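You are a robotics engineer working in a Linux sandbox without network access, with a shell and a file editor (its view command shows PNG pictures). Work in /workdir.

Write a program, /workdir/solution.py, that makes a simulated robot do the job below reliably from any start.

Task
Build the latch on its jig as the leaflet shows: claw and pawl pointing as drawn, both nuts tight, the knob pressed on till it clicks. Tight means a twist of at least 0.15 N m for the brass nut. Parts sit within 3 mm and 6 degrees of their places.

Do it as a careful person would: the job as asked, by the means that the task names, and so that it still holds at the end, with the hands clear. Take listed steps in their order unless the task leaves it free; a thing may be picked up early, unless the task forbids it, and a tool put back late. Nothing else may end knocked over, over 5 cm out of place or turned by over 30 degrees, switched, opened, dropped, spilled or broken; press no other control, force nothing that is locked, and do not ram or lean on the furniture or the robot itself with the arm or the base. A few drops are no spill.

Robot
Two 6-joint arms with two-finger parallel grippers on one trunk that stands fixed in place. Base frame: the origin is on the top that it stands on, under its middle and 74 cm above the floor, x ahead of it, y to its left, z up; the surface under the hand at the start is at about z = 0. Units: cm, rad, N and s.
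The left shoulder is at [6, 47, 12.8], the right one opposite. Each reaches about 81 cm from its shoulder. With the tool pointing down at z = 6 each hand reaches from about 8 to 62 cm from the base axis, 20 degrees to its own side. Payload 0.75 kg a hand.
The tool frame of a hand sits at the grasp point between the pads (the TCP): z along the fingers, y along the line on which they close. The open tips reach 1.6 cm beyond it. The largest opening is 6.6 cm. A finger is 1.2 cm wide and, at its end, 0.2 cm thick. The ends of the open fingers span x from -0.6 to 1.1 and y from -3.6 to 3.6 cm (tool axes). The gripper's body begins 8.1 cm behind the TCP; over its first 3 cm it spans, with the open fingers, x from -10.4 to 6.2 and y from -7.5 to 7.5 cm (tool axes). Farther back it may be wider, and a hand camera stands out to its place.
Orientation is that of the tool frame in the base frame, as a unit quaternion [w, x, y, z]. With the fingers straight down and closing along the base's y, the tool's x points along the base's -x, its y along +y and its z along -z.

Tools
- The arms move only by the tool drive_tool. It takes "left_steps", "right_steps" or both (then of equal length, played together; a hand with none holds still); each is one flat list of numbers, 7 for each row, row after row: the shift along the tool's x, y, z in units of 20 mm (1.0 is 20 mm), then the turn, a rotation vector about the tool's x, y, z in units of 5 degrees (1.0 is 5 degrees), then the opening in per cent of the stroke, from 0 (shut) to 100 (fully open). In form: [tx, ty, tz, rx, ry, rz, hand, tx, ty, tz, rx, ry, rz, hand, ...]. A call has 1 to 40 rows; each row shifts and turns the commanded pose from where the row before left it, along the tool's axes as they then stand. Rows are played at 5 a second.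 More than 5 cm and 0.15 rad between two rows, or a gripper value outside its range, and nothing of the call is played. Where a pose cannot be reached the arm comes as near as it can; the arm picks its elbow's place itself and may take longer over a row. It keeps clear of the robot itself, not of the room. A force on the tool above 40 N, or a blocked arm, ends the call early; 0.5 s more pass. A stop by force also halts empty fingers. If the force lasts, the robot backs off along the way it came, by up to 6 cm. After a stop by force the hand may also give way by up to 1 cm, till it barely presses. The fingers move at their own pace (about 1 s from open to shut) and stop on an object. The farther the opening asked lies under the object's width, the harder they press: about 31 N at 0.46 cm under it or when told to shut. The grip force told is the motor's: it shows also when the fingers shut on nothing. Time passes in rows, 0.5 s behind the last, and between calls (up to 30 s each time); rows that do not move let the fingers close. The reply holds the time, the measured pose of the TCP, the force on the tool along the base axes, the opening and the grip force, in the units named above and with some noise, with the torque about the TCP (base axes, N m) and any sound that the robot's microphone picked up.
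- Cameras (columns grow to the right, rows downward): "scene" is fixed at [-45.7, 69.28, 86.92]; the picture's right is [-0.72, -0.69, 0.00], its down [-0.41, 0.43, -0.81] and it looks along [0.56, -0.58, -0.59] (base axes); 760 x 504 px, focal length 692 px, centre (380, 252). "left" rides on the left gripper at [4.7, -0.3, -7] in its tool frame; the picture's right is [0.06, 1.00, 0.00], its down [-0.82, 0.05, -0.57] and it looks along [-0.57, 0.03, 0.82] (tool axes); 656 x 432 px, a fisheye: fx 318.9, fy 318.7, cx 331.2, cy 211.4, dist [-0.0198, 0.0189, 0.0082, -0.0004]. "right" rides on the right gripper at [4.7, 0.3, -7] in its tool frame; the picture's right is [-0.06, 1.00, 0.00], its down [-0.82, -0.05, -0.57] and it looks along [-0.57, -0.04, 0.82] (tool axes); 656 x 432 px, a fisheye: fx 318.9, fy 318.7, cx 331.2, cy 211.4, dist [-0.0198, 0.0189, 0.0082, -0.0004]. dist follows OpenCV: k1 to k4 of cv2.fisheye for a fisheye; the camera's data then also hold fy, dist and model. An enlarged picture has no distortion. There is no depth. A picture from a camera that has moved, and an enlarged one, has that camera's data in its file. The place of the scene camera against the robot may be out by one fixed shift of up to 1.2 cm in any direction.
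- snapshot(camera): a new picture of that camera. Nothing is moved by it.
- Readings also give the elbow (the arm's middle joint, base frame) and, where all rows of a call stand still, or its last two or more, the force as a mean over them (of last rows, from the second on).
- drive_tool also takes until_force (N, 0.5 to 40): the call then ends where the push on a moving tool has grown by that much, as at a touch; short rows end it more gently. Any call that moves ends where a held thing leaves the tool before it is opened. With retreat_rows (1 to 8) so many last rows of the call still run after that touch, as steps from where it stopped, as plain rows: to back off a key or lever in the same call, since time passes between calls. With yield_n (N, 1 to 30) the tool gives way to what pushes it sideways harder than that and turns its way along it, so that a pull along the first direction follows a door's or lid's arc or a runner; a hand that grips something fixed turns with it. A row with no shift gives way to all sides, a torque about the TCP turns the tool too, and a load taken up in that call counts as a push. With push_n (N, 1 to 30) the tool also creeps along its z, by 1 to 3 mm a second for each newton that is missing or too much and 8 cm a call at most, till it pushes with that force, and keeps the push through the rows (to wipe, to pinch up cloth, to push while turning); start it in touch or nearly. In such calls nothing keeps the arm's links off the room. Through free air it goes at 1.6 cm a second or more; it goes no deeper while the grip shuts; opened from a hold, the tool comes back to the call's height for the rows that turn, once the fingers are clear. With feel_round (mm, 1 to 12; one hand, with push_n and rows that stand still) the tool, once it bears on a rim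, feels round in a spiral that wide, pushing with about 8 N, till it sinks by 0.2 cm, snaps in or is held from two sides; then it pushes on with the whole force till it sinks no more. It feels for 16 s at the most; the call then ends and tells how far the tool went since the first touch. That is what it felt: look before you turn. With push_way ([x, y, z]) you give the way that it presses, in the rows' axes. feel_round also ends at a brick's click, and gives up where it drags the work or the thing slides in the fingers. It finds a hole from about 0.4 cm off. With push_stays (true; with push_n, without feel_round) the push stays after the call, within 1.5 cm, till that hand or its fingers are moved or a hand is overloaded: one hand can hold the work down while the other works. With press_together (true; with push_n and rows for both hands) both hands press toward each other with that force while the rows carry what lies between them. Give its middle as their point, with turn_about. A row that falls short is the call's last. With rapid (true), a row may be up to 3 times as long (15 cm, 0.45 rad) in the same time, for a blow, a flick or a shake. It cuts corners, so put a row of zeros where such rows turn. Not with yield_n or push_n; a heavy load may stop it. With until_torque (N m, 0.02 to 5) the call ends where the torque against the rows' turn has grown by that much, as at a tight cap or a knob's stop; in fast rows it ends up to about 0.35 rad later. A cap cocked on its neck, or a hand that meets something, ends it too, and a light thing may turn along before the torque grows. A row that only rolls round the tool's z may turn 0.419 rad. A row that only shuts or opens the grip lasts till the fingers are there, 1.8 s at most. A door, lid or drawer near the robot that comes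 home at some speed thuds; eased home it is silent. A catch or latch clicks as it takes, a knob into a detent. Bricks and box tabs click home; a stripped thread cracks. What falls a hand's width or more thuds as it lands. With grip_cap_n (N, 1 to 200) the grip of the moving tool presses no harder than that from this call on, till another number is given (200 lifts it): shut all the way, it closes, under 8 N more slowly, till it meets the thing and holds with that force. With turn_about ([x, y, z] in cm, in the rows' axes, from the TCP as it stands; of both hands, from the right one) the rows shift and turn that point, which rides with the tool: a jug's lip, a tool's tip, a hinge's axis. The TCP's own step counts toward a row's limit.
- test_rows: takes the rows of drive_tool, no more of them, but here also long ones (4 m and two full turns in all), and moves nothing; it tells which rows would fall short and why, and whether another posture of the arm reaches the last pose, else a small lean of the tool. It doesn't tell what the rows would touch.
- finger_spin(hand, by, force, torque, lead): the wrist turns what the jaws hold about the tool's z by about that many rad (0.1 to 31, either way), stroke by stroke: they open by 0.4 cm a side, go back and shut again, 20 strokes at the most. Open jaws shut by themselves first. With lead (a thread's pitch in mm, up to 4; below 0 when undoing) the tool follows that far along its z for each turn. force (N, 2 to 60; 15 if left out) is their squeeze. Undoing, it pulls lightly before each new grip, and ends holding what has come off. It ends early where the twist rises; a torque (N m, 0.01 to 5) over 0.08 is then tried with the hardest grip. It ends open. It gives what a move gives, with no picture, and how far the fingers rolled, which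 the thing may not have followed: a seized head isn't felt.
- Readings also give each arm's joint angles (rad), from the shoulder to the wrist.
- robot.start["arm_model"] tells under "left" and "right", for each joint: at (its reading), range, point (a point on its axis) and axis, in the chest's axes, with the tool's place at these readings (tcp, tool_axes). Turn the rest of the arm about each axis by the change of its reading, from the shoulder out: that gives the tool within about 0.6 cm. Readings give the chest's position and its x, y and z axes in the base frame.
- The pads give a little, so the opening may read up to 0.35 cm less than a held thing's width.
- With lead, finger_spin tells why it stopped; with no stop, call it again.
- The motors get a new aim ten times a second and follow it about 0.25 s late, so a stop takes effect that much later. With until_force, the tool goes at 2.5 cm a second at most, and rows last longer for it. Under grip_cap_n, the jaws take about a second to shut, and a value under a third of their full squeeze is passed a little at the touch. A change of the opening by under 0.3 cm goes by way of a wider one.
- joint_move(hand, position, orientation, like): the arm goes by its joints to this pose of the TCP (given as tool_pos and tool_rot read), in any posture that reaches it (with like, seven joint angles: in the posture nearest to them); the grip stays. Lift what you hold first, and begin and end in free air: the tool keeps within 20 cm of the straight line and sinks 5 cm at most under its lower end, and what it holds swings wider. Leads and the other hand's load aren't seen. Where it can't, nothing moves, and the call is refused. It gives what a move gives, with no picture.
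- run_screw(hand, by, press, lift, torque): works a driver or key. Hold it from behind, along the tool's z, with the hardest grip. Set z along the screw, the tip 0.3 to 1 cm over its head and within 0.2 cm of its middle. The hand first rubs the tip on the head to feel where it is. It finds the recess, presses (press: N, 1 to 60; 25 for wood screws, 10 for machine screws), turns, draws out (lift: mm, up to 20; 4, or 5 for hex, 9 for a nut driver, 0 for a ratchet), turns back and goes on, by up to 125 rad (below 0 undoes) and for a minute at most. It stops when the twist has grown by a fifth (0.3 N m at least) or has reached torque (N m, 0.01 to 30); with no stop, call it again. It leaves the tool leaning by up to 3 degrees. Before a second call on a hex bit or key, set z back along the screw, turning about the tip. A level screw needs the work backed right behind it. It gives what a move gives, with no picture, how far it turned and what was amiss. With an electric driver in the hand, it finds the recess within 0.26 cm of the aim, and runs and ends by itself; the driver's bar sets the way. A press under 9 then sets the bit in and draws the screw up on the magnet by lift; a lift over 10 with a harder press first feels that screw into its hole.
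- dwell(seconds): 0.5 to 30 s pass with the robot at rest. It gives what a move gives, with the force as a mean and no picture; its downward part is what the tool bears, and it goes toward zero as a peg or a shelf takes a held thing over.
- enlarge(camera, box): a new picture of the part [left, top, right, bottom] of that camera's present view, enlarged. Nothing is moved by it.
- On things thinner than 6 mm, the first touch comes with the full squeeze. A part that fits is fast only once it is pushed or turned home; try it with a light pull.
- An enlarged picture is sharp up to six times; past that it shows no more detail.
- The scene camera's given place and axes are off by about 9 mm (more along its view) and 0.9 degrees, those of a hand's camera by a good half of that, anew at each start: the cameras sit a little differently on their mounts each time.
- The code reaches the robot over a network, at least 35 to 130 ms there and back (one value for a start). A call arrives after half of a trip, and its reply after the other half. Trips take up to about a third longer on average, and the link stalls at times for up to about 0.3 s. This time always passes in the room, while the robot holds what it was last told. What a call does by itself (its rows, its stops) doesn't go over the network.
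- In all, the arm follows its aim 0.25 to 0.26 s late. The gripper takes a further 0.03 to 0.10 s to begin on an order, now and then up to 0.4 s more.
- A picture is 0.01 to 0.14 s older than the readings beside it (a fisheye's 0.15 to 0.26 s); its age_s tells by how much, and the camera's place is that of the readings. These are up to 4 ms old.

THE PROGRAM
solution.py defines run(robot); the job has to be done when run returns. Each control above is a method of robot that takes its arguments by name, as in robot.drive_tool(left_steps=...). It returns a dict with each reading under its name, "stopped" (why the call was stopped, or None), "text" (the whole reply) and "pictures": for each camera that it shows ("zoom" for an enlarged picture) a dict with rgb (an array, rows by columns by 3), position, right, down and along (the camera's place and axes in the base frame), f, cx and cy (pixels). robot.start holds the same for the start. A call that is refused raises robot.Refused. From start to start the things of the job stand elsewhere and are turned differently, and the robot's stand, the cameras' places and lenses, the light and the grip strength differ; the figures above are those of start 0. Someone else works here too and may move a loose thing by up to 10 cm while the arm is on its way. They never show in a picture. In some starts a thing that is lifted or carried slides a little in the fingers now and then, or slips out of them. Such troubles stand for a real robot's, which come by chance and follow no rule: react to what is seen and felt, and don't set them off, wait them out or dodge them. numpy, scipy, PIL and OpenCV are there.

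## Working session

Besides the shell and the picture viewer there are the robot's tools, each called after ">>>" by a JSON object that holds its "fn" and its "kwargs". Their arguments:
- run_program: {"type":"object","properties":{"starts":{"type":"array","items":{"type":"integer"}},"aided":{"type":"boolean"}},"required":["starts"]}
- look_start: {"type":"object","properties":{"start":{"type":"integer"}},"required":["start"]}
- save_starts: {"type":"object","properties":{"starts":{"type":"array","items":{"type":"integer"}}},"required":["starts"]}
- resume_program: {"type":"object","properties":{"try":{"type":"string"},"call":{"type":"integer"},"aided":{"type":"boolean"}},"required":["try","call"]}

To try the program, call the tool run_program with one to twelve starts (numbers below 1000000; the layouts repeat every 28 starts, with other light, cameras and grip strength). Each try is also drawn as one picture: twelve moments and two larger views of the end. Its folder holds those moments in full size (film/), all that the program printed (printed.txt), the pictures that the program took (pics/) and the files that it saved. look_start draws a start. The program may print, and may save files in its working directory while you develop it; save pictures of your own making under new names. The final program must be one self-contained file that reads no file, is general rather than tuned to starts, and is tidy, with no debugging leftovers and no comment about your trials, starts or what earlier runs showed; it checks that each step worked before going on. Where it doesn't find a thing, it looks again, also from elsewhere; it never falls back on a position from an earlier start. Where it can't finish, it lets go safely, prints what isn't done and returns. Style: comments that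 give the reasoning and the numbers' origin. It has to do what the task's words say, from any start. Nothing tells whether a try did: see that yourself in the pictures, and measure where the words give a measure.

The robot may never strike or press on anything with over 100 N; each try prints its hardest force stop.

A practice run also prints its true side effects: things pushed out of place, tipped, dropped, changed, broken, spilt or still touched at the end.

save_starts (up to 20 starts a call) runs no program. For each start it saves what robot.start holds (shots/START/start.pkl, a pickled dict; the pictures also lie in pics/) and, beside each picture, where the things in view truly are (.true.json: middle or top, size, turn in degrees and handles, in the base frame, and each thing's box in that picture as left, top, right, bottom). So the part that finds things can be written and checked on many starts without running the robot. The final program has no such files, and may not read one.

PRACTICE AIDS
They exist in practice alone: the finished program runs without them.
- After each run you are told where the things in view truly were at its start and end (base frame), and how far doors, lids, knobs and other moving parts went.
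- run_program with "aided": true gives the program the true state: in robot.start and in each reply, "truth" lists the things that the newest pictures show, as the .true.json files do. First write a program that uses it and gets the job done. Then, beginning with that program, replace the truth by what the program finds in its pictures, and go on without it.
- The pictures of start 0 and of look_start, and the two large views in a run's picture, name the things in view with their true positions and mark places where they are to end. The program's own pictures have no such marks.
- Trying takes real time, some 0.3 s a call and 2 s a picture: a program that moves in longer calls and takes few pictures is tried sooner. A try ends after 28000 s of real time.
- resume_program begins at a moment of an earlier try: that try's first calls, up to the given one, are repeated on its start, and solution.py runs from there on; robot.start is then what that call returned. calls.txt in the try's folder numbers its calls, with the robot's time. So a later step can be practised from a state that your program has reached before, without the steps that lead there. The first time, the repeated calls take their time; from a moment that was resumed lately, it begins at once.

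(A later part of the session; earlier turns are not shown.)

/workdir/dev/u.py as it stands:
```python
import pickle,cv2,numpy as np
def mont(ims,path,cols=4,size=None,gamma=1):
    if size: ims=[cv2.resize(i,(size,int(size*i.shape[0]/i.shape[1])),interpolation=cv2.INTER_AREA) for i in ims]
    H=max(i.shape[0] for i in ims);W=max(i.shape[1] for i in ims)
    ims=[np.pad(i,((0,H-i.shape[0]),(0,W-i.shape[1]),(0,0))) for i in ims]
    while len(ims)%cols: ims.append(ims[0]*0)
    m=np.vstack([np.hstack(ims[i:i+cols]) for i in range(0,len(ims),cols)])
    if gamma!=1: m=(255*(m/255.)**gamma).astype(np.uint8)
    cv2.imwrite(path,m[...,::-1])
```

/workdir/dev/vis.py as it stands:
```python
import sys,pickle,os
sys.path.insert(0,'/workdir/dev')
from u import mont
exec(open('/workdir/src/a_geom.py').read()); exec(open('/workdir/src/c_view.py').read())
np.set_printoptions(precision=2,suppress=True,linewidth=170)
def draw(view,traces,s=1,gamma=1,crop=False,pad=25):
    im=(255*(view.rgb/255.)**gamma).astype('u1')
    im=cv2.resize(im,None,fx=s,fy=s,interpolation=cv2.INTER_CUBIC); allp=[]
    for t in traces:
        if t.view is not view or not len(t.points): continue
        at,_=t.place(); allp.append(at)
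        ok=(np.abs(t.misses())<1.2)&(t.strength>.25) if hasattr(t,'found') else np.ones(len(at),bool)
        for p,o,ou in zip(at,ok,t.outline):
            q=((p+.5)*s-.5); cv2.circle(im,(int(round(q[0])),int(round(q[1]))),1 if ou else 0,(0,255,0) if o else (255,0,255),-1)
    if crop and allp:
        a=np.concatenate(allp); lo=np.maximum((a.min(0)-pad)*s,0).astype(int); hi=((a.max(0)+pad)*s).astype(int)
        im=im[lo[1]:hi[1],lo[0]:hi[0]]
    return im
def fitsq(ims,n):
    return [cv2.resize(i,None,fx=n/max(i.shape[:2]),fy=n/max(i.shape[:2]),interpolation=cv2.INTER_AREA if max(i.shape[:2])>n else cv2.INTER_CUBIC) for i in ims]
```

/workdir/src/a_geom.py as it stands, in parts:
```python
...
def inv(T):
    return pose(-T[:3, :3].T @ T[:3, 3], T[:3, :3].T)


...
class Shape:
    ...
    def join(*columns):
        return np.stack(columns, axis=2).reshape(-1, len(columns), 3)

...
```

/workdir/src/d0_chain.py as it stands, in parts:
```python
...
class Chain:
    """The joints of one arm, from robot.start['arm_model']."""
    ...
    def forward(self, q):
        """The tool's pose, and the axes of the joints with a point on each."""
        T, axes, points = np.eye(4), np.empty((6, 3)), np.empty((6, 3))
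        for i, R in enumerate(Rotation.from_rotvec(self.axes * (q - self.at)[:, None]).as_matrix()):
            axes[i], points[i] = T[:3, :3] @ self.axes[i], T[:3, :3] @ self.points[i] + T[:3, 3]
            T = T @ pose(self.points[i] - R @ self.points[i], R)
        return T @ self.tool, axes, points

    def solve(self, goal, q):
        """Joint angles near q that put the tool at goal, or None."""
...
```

```bash
cd /workdir; cat > dev/an5.py <<'E'
from vis import *
exec(open('src/b_shapes.py').read()); exec(open('src/d0_chain.py').read())
np.set_printoptions(precision=1,linewidth=220)
grep=lambda L,t:[e for e in L if e[0]==t]
for s in(0,3,4):
    am,ch,log=pickle.load(open(f'runs/009_start{s}/j.pkl','rb'))
    print('stops',[(e[0],e[7]) for e in log if e[7]][:2])
    for h in('left','right'):
        K=Chain({'arm_model':am,'chest position':ch},h); L=[e for e in log if e[1]==h]
        L=[e[:3]+(K.solve(e[4],e[3]),)+e[4:]+(e[3],) for e in L]
        print('==',s,h,L[0][2],'lag',(L[0][3]-L[0][2])*1000,'ik-read',np.mean([e[3]-e[-1] for e in L],0)*1000)
        if s!=3 and (s==0 or h=='left'):
          for j in range(6):
            print(j,' '.join('%.1f'%((e[3][j]-L[0][2][j])*1000) for e in grep(L,('ramp',j))), '| others',np.ptp([e[3] for e in grep(L,('ramp',j))],axis=0)*1000)
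        for t in('uni','uni1','unislow','dith'):
            G=grep(L,t); d=np.array([e[3]-e[2] for e in G])*1000; p=np.array([e[4][:3,3] for e in G])
            print(t,'lag',d.mean(0),'sd',d.std(0),'pos sd',p.std(0).round(2).tolist())
        G=[e for e in L if e[0] in('sh','shup')][3:12]
        if s==0: print(np.array([np.r_[(e[3]-G[0][3])*1000,e[4][:3,3]-G[0][4][:3,3]] for e in G]))
E
python3 dev/an5.py; grep -n -i "stop\|force" runs/009_start3/calls.txt | head -3 | cut -c1-300; head -4 runs/009_start3/calls.txt | cut -c1-300
```

```text
stops []
== 0 left [-0.1  0.8  0.7 -0.   1.6 -0.9] lag [-1.   9.6  9.3 -0.7  1.6  2.3] ik-read [-0.  -0.2  0.5 -0.2 -0.1  0.8]
0 -0.4 -0.2 -0.0 0.9 1.0 4.2 5.1 6.2 6.4 6.4 6.5 7.4 5.3 5.3 5.3 3.0 3.0 2.4 0.3 -0.6 -0.9 -0.8 -1.6 -1.7 -3.9 -4.5 -4.8 -4.8 -4.8 -4.4 -4.4 -4.3 -4.3 -3.5 -3.5 -1.9 | others [12.2  9.8 17.4  4.4 13.   4.1]
1 15.4 23.0 22.9 24.9 31.9 31.2 32.8 39.7 40.3 39.6 39.9 39.5 40.3 40.3 38.8 38.6 37.7 38.8 38.4 35.9 36.7 21.2 21.2 19.8 6.2 5.0 5.1 3.9 5.5 5.8 6.4 6.1 5.5 5.1 9.6 14.8 | others [ 2.8 36.4 26.6  5.1 20.5  3.5]
2 5.5 14.3 25.8 23.0 23.0 16.5 26.8 36.7 37.2 35.5 34.1 19.0 16.9 19.9 15.8 17.4 15.4 12.1 0.7 -5.8 -4.1 5.2 5.2 -6.1 -19.6 -25.1 -24.3 -25.1 -17.6 -14.7 -9.5 0.2 1.7 6.5 6.5 13.6 | others [ 1.4  9.4 62.3  4.4 20.4  2.1]
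3 -2.0 -2.0 -2.0 -2.0 5.2 6.2 6.2 6.2 6.2 6.2 7.9 7.9 7.9 7.9 7.9 0.7 0.7 0.7 0.7 0.7 0.7 -6.1 -7.1 -7.1 -7.1 -7.1 -7.1 -7.1 -7.1 -7.1 -7.2 -7.2 -7.1 -4.4 -4.4 -4.4 | others [ 1.1  3.9  9.8 15.1  8.5  1.9]
4 -1.7 -1.4 -1.0 -1.9 -2.4 2.7 3.0 3.0 20.9 20.9 17.4 18.3 18.7 6.1 5.8 5.4 8.6 8.3 1.0 -1.7 -1.7 -1.7 -1.3 -2.6 -2.1 -4.5 -9.3 -9.3 -9.3 -8.8 -8.8 -12.5 -6.0 -5.3 -4.4 -4.4 | others [ 0.8  4.  18.3  5.9 33.4  1.3]
5 2.0 2.0 2.0 1.9 5.1 6.3 6.3 6.3 6.3 6.3 6.3 6.1 6.2 6.5 6.5 6.5 6.5 0.8 0.8 0.6 0.6 0.6 -5.5 -4.6 -4.6 -4.6 -13.0 -13.2 -13.2 -13.2 -13.1 -6.2 -4.6 -4.6 -4.6 -4.6 | others [ 2.   5.1 13.6  3.8 14.4 19.7]
uni lag [1.2 7.2 2.1 1.7 2.3 3.2] sd [0.9 2.5 5.3 2.1 5.1 1.5] pos sd [0.39, 0.34, 1.03]
uni1 lag [0.8 6.  2.5 2.4 3.8 5.4] sd [1.5 5.  5.4 1.  5.  1. ] pos sd [0.26, 0.72, 1.27]
unislow lag [  3.   13.5 -10.2   0.8   9.6   2.3] sd [1.  3.1 6.7 3.5 4.5 1.3] pos sd [0.39, 0.42, 0.5]
dith lag [ 0.1 30.9 -8.5 -1.3 11.   0.1] sd [0.6 1.3 4.1 1.  2.8 0.8] pos sd [0.41, 0.29, 0.92]
[[  0.    0.    0.    0.    0.    0.    0.    0.    0. ]
 [ -0.    2.5   2.3  -2.1  -1.5  -0.1  -0.3   0.4  -2.1]
 [  0.1   7.9   4.1  -2.4  -4.2   0.   -0.3   0.4  -5.6]
 [  0.3  21.7   8.7  -2.7  -6.5   0.3  -1.3   0.2 -14.6]
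 [  0.4  -3.1   2.4  -2.4  -3.    0.3   0.2   0.3   1. ]
 [  0.3   0.2  -2.   -1.7   0.8   0.2   0.2   0.2   0.5]
 [  0.3  18.1  -6.6  -1.4   6.4   0.3  -0.6   0.   -8. ]
 [  0.1  17.5   3.8  -1.4  -3.5   0.1  -0.7   0.1 -10.8]
 [  0.6  -3.    4.5  -0.7  -4.2   0.6   0.1  -0.2   0.3]]
== 0 right [-0.1  0.2  1.8  0.   1.2  0.7] lag [ 4.7  4.4  1.8 -3.8  3.2  4.6] ik-read [-0.   0.   0.  -0.1 -0.4 -0.1]
0 4.6 4.4 4.6 3.8 3.8 4.6 7.1 6.4 7.9 8.1 6.9 6.8 7.1 7.8 7.2 6.7 5.1 5.4 5.2 3.3 1.8 0.1 -0.2 -0.2 -3.5 -3.5 -3.5 -4.0 -4.0 -4.1 -4.1 -4.1 -4.1 -4.1 -4.1 -3.8 | others [12.2  6.8  3.8  3.2  5.8  9.8]
1 10.8 9.8 11.4 15.8 15.8 23.5 27.5 28.1 32.7 33.3 33.6 33.7 33.6 32.4 33.8 33.7 29.7 29.4 22.4 20.0 17.3 17.7 10.3 9.7 9.6 0.6 -0.4 -0.8 -0.9 -0.6 -1.4 -1.1 -0.5 -0.5 -1.3 4.0 | others [ 3.9 35.2  4.2  6.5  9.6  6.6]
2 8.4 7.0 13.1 12.8 12.8 19.1 25.8 24.8 26.4 27.1 26.7 25.8 25.8 22.2 19.0 19.8 11.2 10.3 5.0 4.4 3.9 3.6 2.7 -5.4 -10.0 -9.7 -10.8 -10.5 -9.5 -9.5 -9.9 -10.3 -5.3 -0.5 0.1 2.0 | others [ 1.9  6.3 37.8  6.4 13.   4.7]
3 -0.1 -0.1 -0.1 -0.1 -0.1 8.7 7.2 5.2 14.5 14.5 13.9 13.9 13.9 13.9 11.9 11.9 3.7 3.7 3.7 3.7 3.6 1.6 -3.1 -3.1 -5.1 -7.2 -7.8 -7.8 -7.8 -7.8 -7.8 -7.8 -7.8 -7.8 -1.0 -1.0 | others [ 2.   1.7  5.1 22.3  6.1  6.9]
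4 1.6 1.7 4.0 5.7 5.4 5.5 7.5 7.2 9.6 9.5 9.5 9.4 9.5 5.1 5.1 5.1 5.2 5.2 5.3 0.9 0.9 1.0 -10.7 -10.1 -12.6 -12.6 -12.5 -12.5 -12.5 -12.5 -12.5 -12.9 -7.9 -8.3 -6.5 -0.1 | others [ 1.4  2.   4.1  3.5 22.5  4.1]
5 -1.1 -1.1 -1.1 -1.1 8.9 8.9 8.9 8.9 8.9 8.9 8.9 8.9 9.1 9.1 9.1 9.1 -2.8 -2.3 -2.3 -1.9 -1.9 -1.9 -3.5 -3.5 -3.5 -3.5 -3.5 -5.6 -5.3 -5.3 -5.3 -5.3 -5.3 -5.3 -4.4 -5.3 | others [ 1.2  2.   2.2  6.6  4.9 14.7]
uni lag [3.4 3.3 0.7 2.  1.3 2.2] sd [1.5 1.5 1.9 2.6 2.  2.8] pos sd [0.25, 0.58, 0.38]
uni1 lag [ 0.6  4.1 -3.2  4.2  6.  -2.2] sd [2.5 2.1 1.6 2.2 2.4 3.2] pos sd [0.37, 0.72, 0.61]
unislow lag [ 4.6  6.6 -7.6  1.3  7.6  3.9] sd [1.2 2.2 3.2 1.6 2.5 1.3] pos sd [0.47, 0.43, 0.26]
dith lag [ 2.6 19.1 -1.4  0.2  5.1  1.3] sd [0.6 1.6 1.  1.9 1.4 2.5] pos sd [0.33, 0.2, 0.64]
[[  0.    0.    0.    0.    0.    0.    0.    0.    0. ]
 [ -0.7   9.4   0.8   0.2  -2.   -0.7  -0.1  -0.2  -3.9]
 [ -0.3  25.6   0.3   3.3   0.2  -3.3  -0.7   0.6 -10.1]
 [  0.8  32.2   1.1   3.   -0.9  -2.1  -0.9   1.  -12.9]
 [ -0.6  -2.1   3.    4.1  -1.9  -3.8  -0.4   0.6   0. ]
 [ -1.1   5.    3.    4.3  -0.9  -0.8  -0.8   0.5  -2.8]
 [ -0.9  21.9   2.7   4.8  -1.   -2.6  -1.1   0.7  -9.3]
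 [ -0.5  32.2   2.6   3.6  -0.5  -1.8  -1.5   0.7 -13.3]
 [ -0.1  -2.8   3.6   2.6   0.6  -2.9  -1.1   0.6   0.1]]
stops []
== 3 left [-0.1  0.6  1.1  0.   1.5  0.1] lag [ 309.4   25.1 -112.2    0.5  111.7  229.8] ik-read [-0.3 -0.3 -0.  -0.   0.4 -0.5]
uni lag [ 311.5   24.5 -121.8   -0.7  112.   234.5] sd [2.6 1.9 8.4 2.3 5.  3.4] pos sd [0.55, 1.53, 2.31]
uni1 lag [ 309.4   23.5 -115.    -0.6  106.5  234.8] sd [1.4 1.5 3.4 1.8 2.4 2.6] pos sd [0.45, 0.67, 1.19]
unislow lag [ 310.3   22.1 -115.    -0.6  106.5  233.4] sd [0.9 1.6 4.2 2.  2.7 1.7] pos sd [0.35, 0.29, 1.09]
dith lag [ 312.6   36.6 -108.    -0.4  107.4  235.7] sd [1.4 0.6 2.5 1.3 1.9 4.6] pos sd [0.18, 0.82, 0.7]
== 3 right [-0.1  0.7  0.8 -0.   1.6 -1. ] lag [-0.3  8.8 10.2 -1.1  4.3  5.5] ik-read [ 0.5 -0.7  1.  -0.1 -0.5  0.5]
uni lag [ 2.   4.9 -2.9  2.2  5.5  2.7] sd [0.9 2.  4.6 1.7 3.4 1.2] pos sd [0.38, 0.29, 0.5]
uni1 lag [  3.5  10.2 -10.5   1.6  10.5   4.5] sd [0.6 1.9 5.3 1.5 4.2 2.1] pos sd [0.39, 0.44, 1.05]
unislow lag [ 4.4  2.5  6.6  0.2 -0.9  4.2] sd [0.7 1.7 3.  1.3 1.8 1. ] pos sd [0.33, 0.22, 0.5]
dith lag [ 0.4 18.5 14.4  0.3 -5.1 -0.1] sd [0.7 2.3 4.3 1.2 2.2 0.7] pos sd [0.56, 0.61, 1.33]
stops []
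== 4 left [-0.1  0.6  1.1 -0.   1.4 -0.2] lag [-2.9  8.2 13.  -1.6  2.8  6.2] ik-read [ 0.1  0.1 -0.2 -0.   0.  -0.2]
0 -2.8 -2.8 -0.4 -0.2 1.4 1.3 2.9 4.1 4.1 4.3 4.3 4.5 4.5 4.5 3.6 3.4 4.1 4.1 3.9 2.7 1.6 1.1 0.3 -1.9 -1.9 -4.4 -4.6 -4.6 -4.6 -4.6 -4.6 -4.6 -4.4 -4.4 -4.4 -4.2 | others [ 9.1  4.5  6.   4.6  8.5 10.8]
1 11.3 13.0 15.8 16.0 17.9 19.1 23.8 25.4 30.5 31.2 31.5 31.4 30.8 30.9 30.5 30.4 30.2 30.4 30.9 29.1 24.6 24.4 20.3 20.9 17.9 11.7 12.3 12.2 10.7 10.8 10.5 11.3 9.9 10.2 9.8 9.9 | others [ 4.  21.7 12.1  4.8 11.4  6.5]
2 8.6 8.9 12.8 15.1 16.2 18.5 20.1 21.0 21.3 24.8 25.4 22.2 24.2 20.3 19.4 12.8 7.1 7.2 2.9 1.4 1.2 0.6 -5.0 -6.8 -7.8 -11.1 -12.2 -10.8 -10.0 -9.6 -9.6 -9.4 -4.1 -3.1 -1.8 2.6 | others [ 1.5  4.9 37.6  3.4 11.5  6.7]
3 -0.7 -0.7 -1.0 3.0 3.0 3.0 3.0 3.0 3.0 3.0 3.0 5.0 5.0 5.0 5.0 5.0 5.0 0.7 0.7 0.7 0.7 -7.0 -7.0 -7.0 -7.0 -11.3 -9.3 -11.3 -11.3 -11.3 -11.3 -11.5 -11.3 -11.3 -11.3 -3.9 | others [ 1.5  3.2  4.7 16.5  7.8  4.8]
4 4.4 4.4 4.4 4.4 4.4 4.1 3.8 12.9 13.2 13.5 13.8 13.8 14.4 14.4 15.0 15.3 1.3 0.1 -0.2 -0.8 -0.8 -0.8 -0.8 -0.5 -1.5 -0.9 -7.7 -7.7 -8.0 -8.0 -8.3 -8.6 -9.5 -10.1 1.4 2.0 | others [ 0.7  2.7  7.5  2.9 25.4  0.5]
5 3.3 3.4 3.4 3.4 3.4 9.3 9.3 9.3 9.2 9.2 9.2 9.2 9.2 9.4 9.4 2.4 2.4 2.2 2.2 2.2 -2.7 -2.7 -2.7 -2.7 -11.7 -11.7 -11.7 -11.7 -11.7 -11.7 -11.6 -11.8 -5.7 -5.7 -5.7 -5.7 | others [ 0.9  1.8  3.   2.5  4.9 21.2]
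uni lag [2.9 5.4 2.6 1.7 1.1 3.8] sd [0.6 2.5 3.8 0.9 3.3 0.7] pos sd [0.33, 0.24, 0.28]
uni1 lag [2.4 5.9 0.  2.9 2.3 2.1] sd [1.5 0.3 2.1 1.7 2.5 2.5] pos sd [0.13, 0.56, 0.74]
unislow lag [ 1.9  9.7 -0.9  3.1  2.1 -0.4] sd [0.8 3.  2.7 1.2 2.8 0.7] pos sd [0.49, 0.27, 0.97]
dith lag [ 0.  23.1 12.6  0.  -4.7  0.2] sd [1.5 1.1 4.3 1.5 3.3 1.2] pos sd [0.57, 0.87, 1.2]
== 4 right [-0.1  0.8  0.8 -0.   1.6 -0.2] lag [-2.6  6.4 17.9 -0.3  0.1  1.4] ik-read [ 0.6  0.5 -1.3 -0.1  0.6  0.1]
uni lag [ 1.8  6.3 -5.2  3.   8.5  1.1] sd [1.  2.  3.4 1.6 2.7 1.3] pos sd [0.14, 0.35, 0.79]
uni1 lag [ 1.1  4.8 -5.   2.1  9.4  3.4] sd [1.1 2.6 3.3 1.4 2.1 1.7] pos sd [0.37, 0.47, 1.2]
unislow lag [ 0.7  5.9 -4.7  3.5  7.9  1.8] sd [0.9 3.3 4.8 1.2 3.2 0.8] pos sd [0.36, 0.39, 0.76]
dith lag [-0.5 24.6 -0.8  1.6  8.7 -2.5] sd [0.7 1.3 1.1 0.8 3.3 1. ] pos sd [0.47, 0.34, 0.94]
1 2.0 s joint_move
2 4.0 s joint_move
3 5.2 s drive_tool
4 6.1 s drive_tool
```

```bash
cd /workdir; ls runs/009_start3 runs/009_start3/film | head -30; python3 -c "
import pickle,numpy as np
d=pickle.load(open('shots/3/start.pkl','rb'));print(d['left_tool_pos'],d['left_joint angles'],d['right_tool_pos'])
am,ch,log=pickle.load(open('runs/009_start3/j.pkl','rb'))
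print(log[0][2],log[0][3],log[0][4][:3,3],log[0][5])
for s in (0,4):
  am,ch,log=pickle.load(open(f'runs/009_start{s}/j.pkl','rb'))
  for h in('left','right'):
    F=np.array([e[5] for e in log if e[1]==h]); print(s,h,F.min(0),F.max(0))
    for t in ('uni','unislow','dith','sh'):
      F=np.array([e[5] for e in log if e[1]==h and e[0]==t]); print('   ',t,F.mean(0).round(1),F.std(0).round(1))
"
```

```text
runs/009_start3:
calls.txt
film
film.png
j.pkl
pics
printed.txt
solution.py

runs/009_start3/film:
00_0s.png
01_17s.png
02_34s.png
03_56s.png
04_71s.png
05_89s.png
06_105s.png
07_124s.png
08_147s.png
09_184s.png
10_218s.png
11_247s.png
[28.84, 0.89, 21.77] [1.11, 0.663, 0.0, 0.604, 0.002, 1.89, 1.105] [34.15, -45.37, 26.97]
[-1.39654710e-01  6.15437853e-01  1.05127837e+00  2.37203284e-05
  1.47582293e+00  1.17443527e-01] [0.169 0.641 0.939 0.    1.587 0.346] [574.5 381.6 130.5] [-4.9, 0.6, -1.1]
0 left [-12.3  -2.6  -3.7] [14.9  2.2  3.1]
    uni [-1.1 -0.3  1.4] [4.3 0.8 1.8]
    unislow [-0.8  0.   2. ] [1.8 0.4 0.9]
    dith [4.9 0.5 0.6] [2.1 0.5 1.1]
    sh [-5.1 -0.7 -0.2] [6.2 1.  1.4]
0 right [-5.4 -1.4 -2.9] [7.2 1.7 3.4]
    uni [ 0.9 -0.   2.3] [0.7 0.2 0.3]
    unislow [ 0.6 -0.2  2.4] [0.6 0.3 0.5]
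    dith [ 1.2 -0.1 -1.1] [1.7 0.9 1.2]
    sh [-1.1  0.4  1.5] [1.2 0.5 0.9]
4 left [-9.  -2.  -3.3] [11.3  2.4  3.3]
    uni [0.7 0.4 2.3] [0.9 0.4 0.6]
    unislow [ 0.5 -0.4  2.1] [1.3 0.3 0.8]
    dith [ 1.7  0.3 -0.6] [3.1 0.5 1.3]
    sh [-3.7 -0.6  0.4] [3.3 0.6 1.3]
4 right [-13.1  -2.1  -3.7] [14.   2.6  3.2]
    uni [0.2 0.2 1.8] [2.4 0.6 0.8]
    unislow [0.6 0.3 2.2] [2.6 0.5 0.8]
    dith [ 1.7 -0.2 -0.4] [4.5 0.9 1.4]
    sh [-3.4  0.7  0.6] [4.4 0.7 1.3]
```

View /workdir/runs/009_start3/film.png

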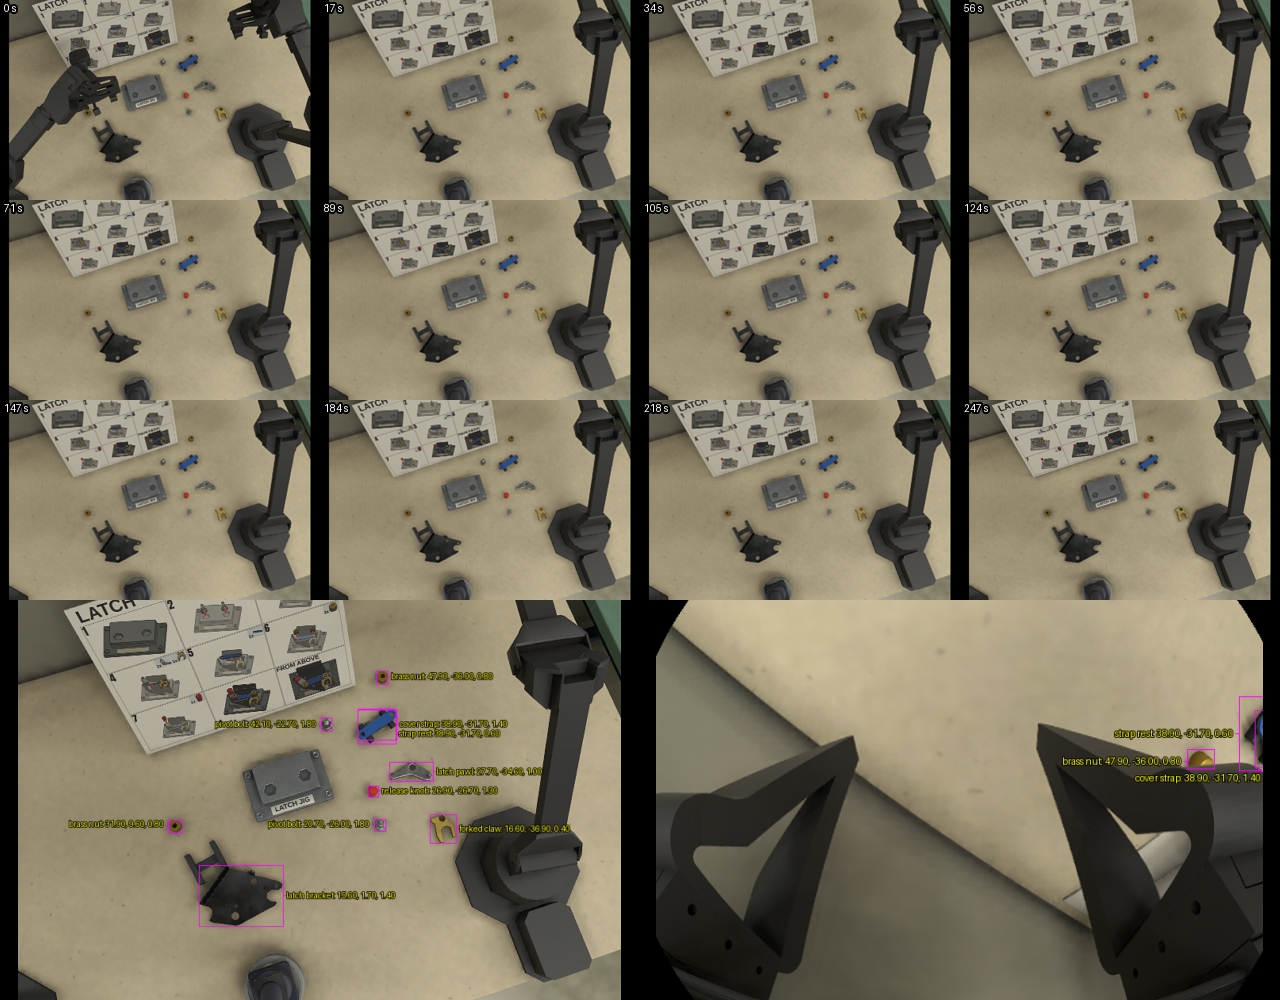

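```bash
cd /workdir; python3 -c "
import sys; sys.path.insert(0,'dev')
from u import *
ims=[pickle.load(open(f'shots/{s}/start.pkl','rb'))['pictures']['scene']['rgb'] for s in range(28)]
mont(ims,'view/a.png',5,390)
st,L2=pickle.load(open('runs/007_start1/look2.pkl','rb'))
L1=pickle.load(open('runs/005_start1/look1.pkl','rb'))
print([m for m,f,z in L1])
ims=[L2[12][3]['rgb']]+[z['rgb'] for m,f,z in L1 if 'strap' in m][:3]+[L2[i][3]['rgb'] for i in (0,3)]
mont(ims,'view/b.png',3,560,gamma=.6)
"
```

```text
['bolt', 'bolt', 'bolt', 'bolt', 'nut', 'nut', 'nut', 'nut', 'bracket', 'bracket', 'bracket', 'bracket', 'brest', 'brest', 'brest', 'brest', 'jig', 'jig', 'jig', 'pawl', 'pawl', 'pawl', 'pawl', 'claw', 'claw', 'claw', 'claw', 'strap', 'strap', 'strap', 'strap', 'knob', 'knob', 'knob', 'knob']
```

View /workdir/view/a.png

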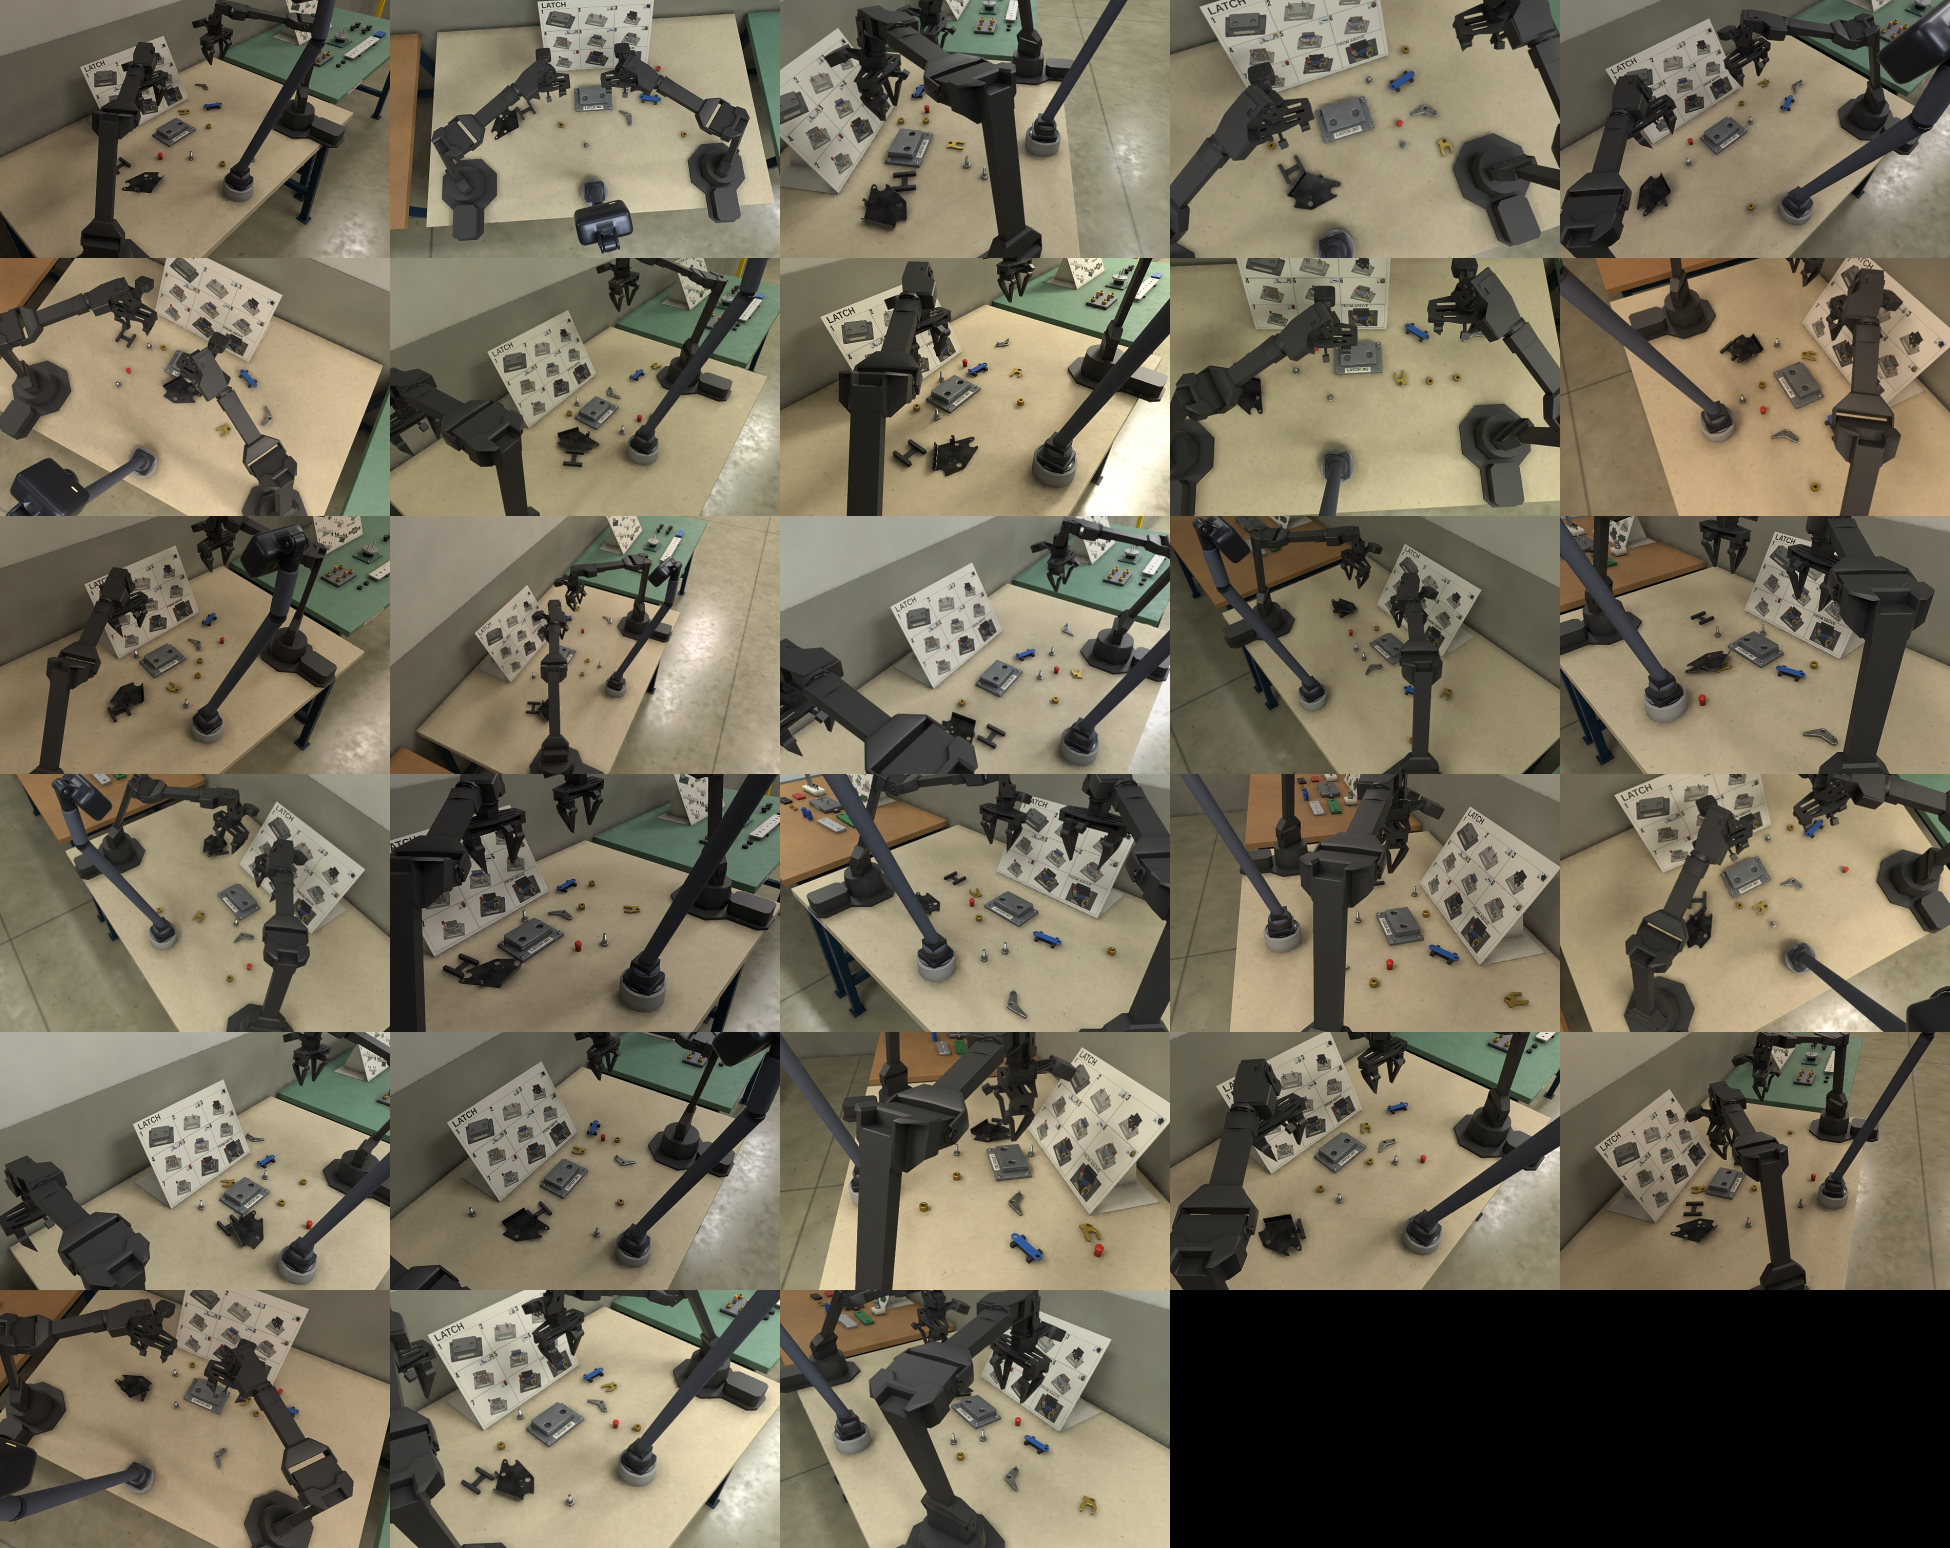

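View /workdir/view/b.png

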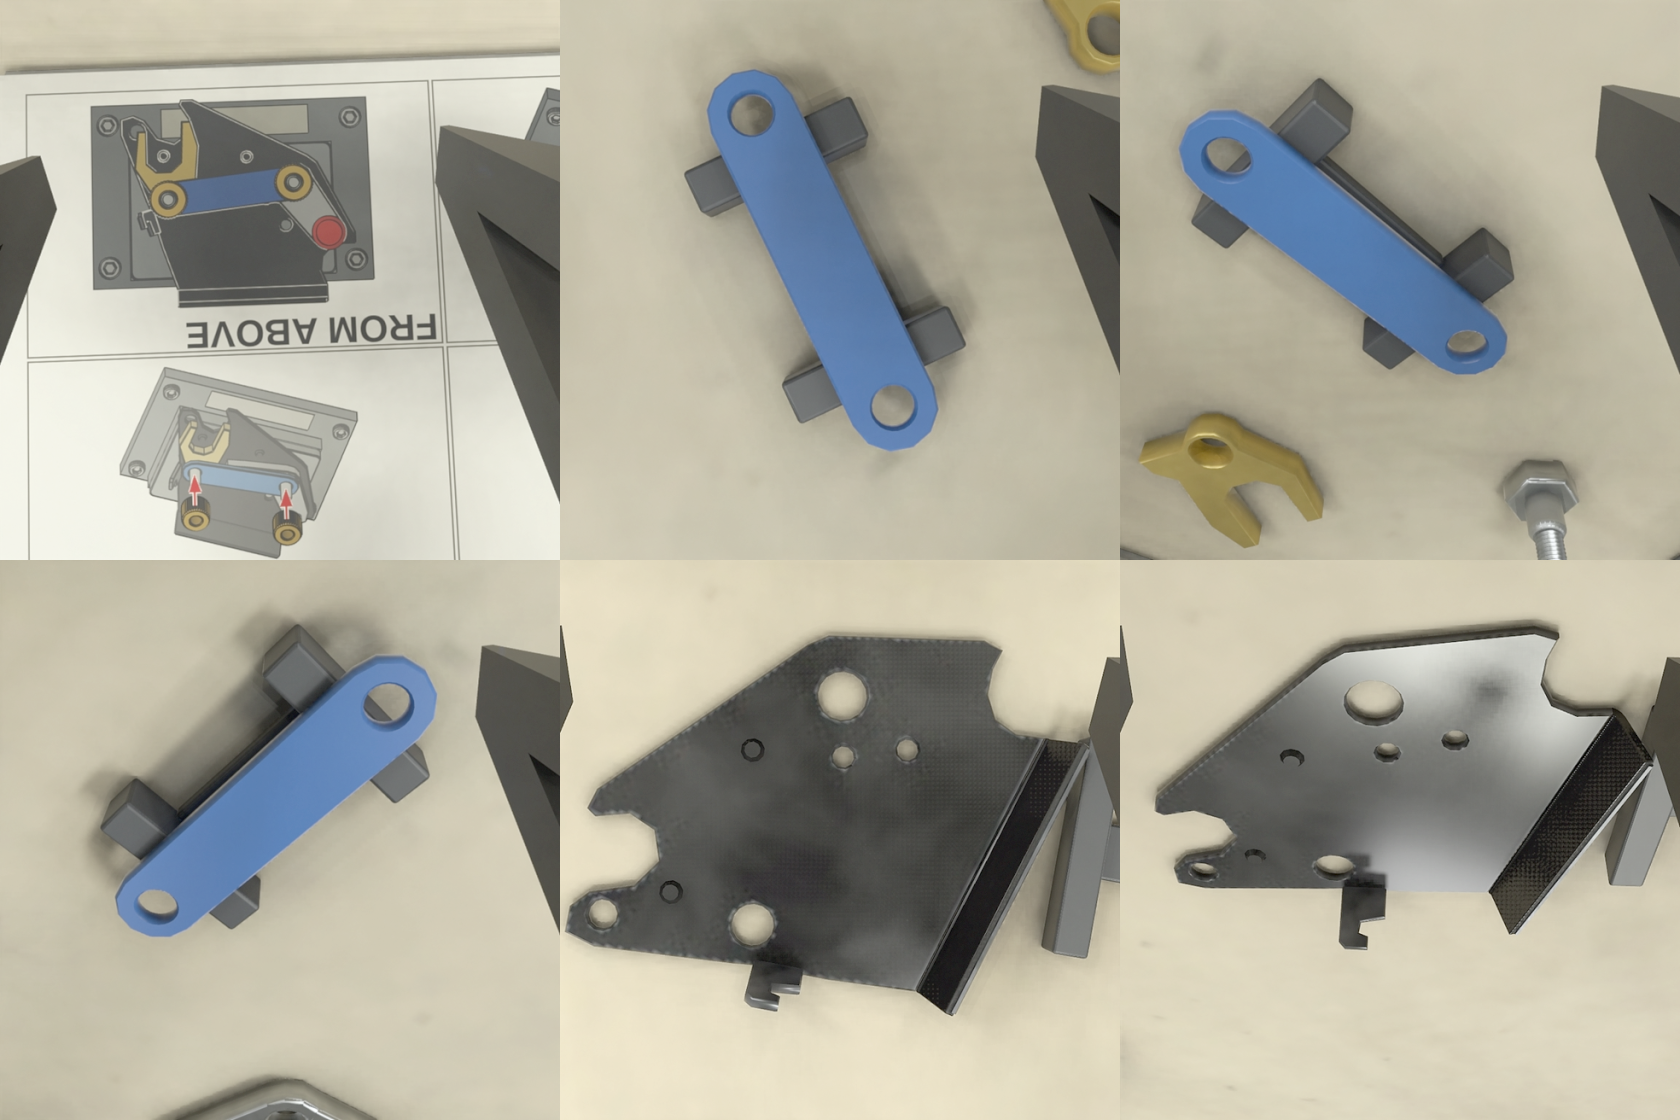

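```bash
cd /workdir; cat > dev/an6.py <<'E'
from vis import *
exec(open('src/b_shapes.py').read()); exec(open('src/d0_chain.py').read())
for s in(0,3,4):
    am,ch,log=pickle.load(open(f'runs/009_start{s}/j.pkl','rb'))
    for h in('left','right'):
        if (s,h)==(3,'left'): continue
        K=Chain({'arm_model':am,'chest position':ch},h); L=[e for e in log if e[1]==h]; A=[];b=[]
        for e in L:
            q=K.solve(e[4],e[3]); T,ax,pt=K.forward(q); J=np.vstack([np.cross(ax,T[:3,3]-pt).T/1000,ax.T]); M=np.linalg.inv(J.T)[:3]
            A.append(np.c_[M*(q-e[2]),np.eye(3)]); b.append(e[5])
        A=np.concatenate(A); b=np.concatenate(b); x=np.linalg.lstsq(A,b,rcond=None)[0]
        print(s,h,'r %.0f'%np.linalg.norm(T[:2,3]-K.shoulder[:2]),x,(A@x-b).reshape(-1,3).std(0))
E
python3 dev/an6.py
```

```text
0 left r 553 [   3.87   50.02   15.15 -124.09  -84.54    7.92   -5.01   -0.66    0.18] [4.96 0.81 1.93]
0 right r 390 [ 21.15  83.25  62.87  94.36 -43.4   -7.2   -1.21   0.19   2.07] [1.63 0.55 0.83]
3 right r 542 [   6.69   58.6    54.97  392.08 -172.94  -11.78   -1.18    0.16    2.68] [4.03 0.76 2.15]
4 left r 506 [  35.29   57.4    77.06   40.73 -164.52  -13.31   -0.11    0.      2.12] [2.77 0.62 1.39]
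4 right r 547 [   8.55   42.31   66.25  103.21 -154.58   -5.56    0.25   -0.07    2.83] [4.16 0.76 1.96]
```

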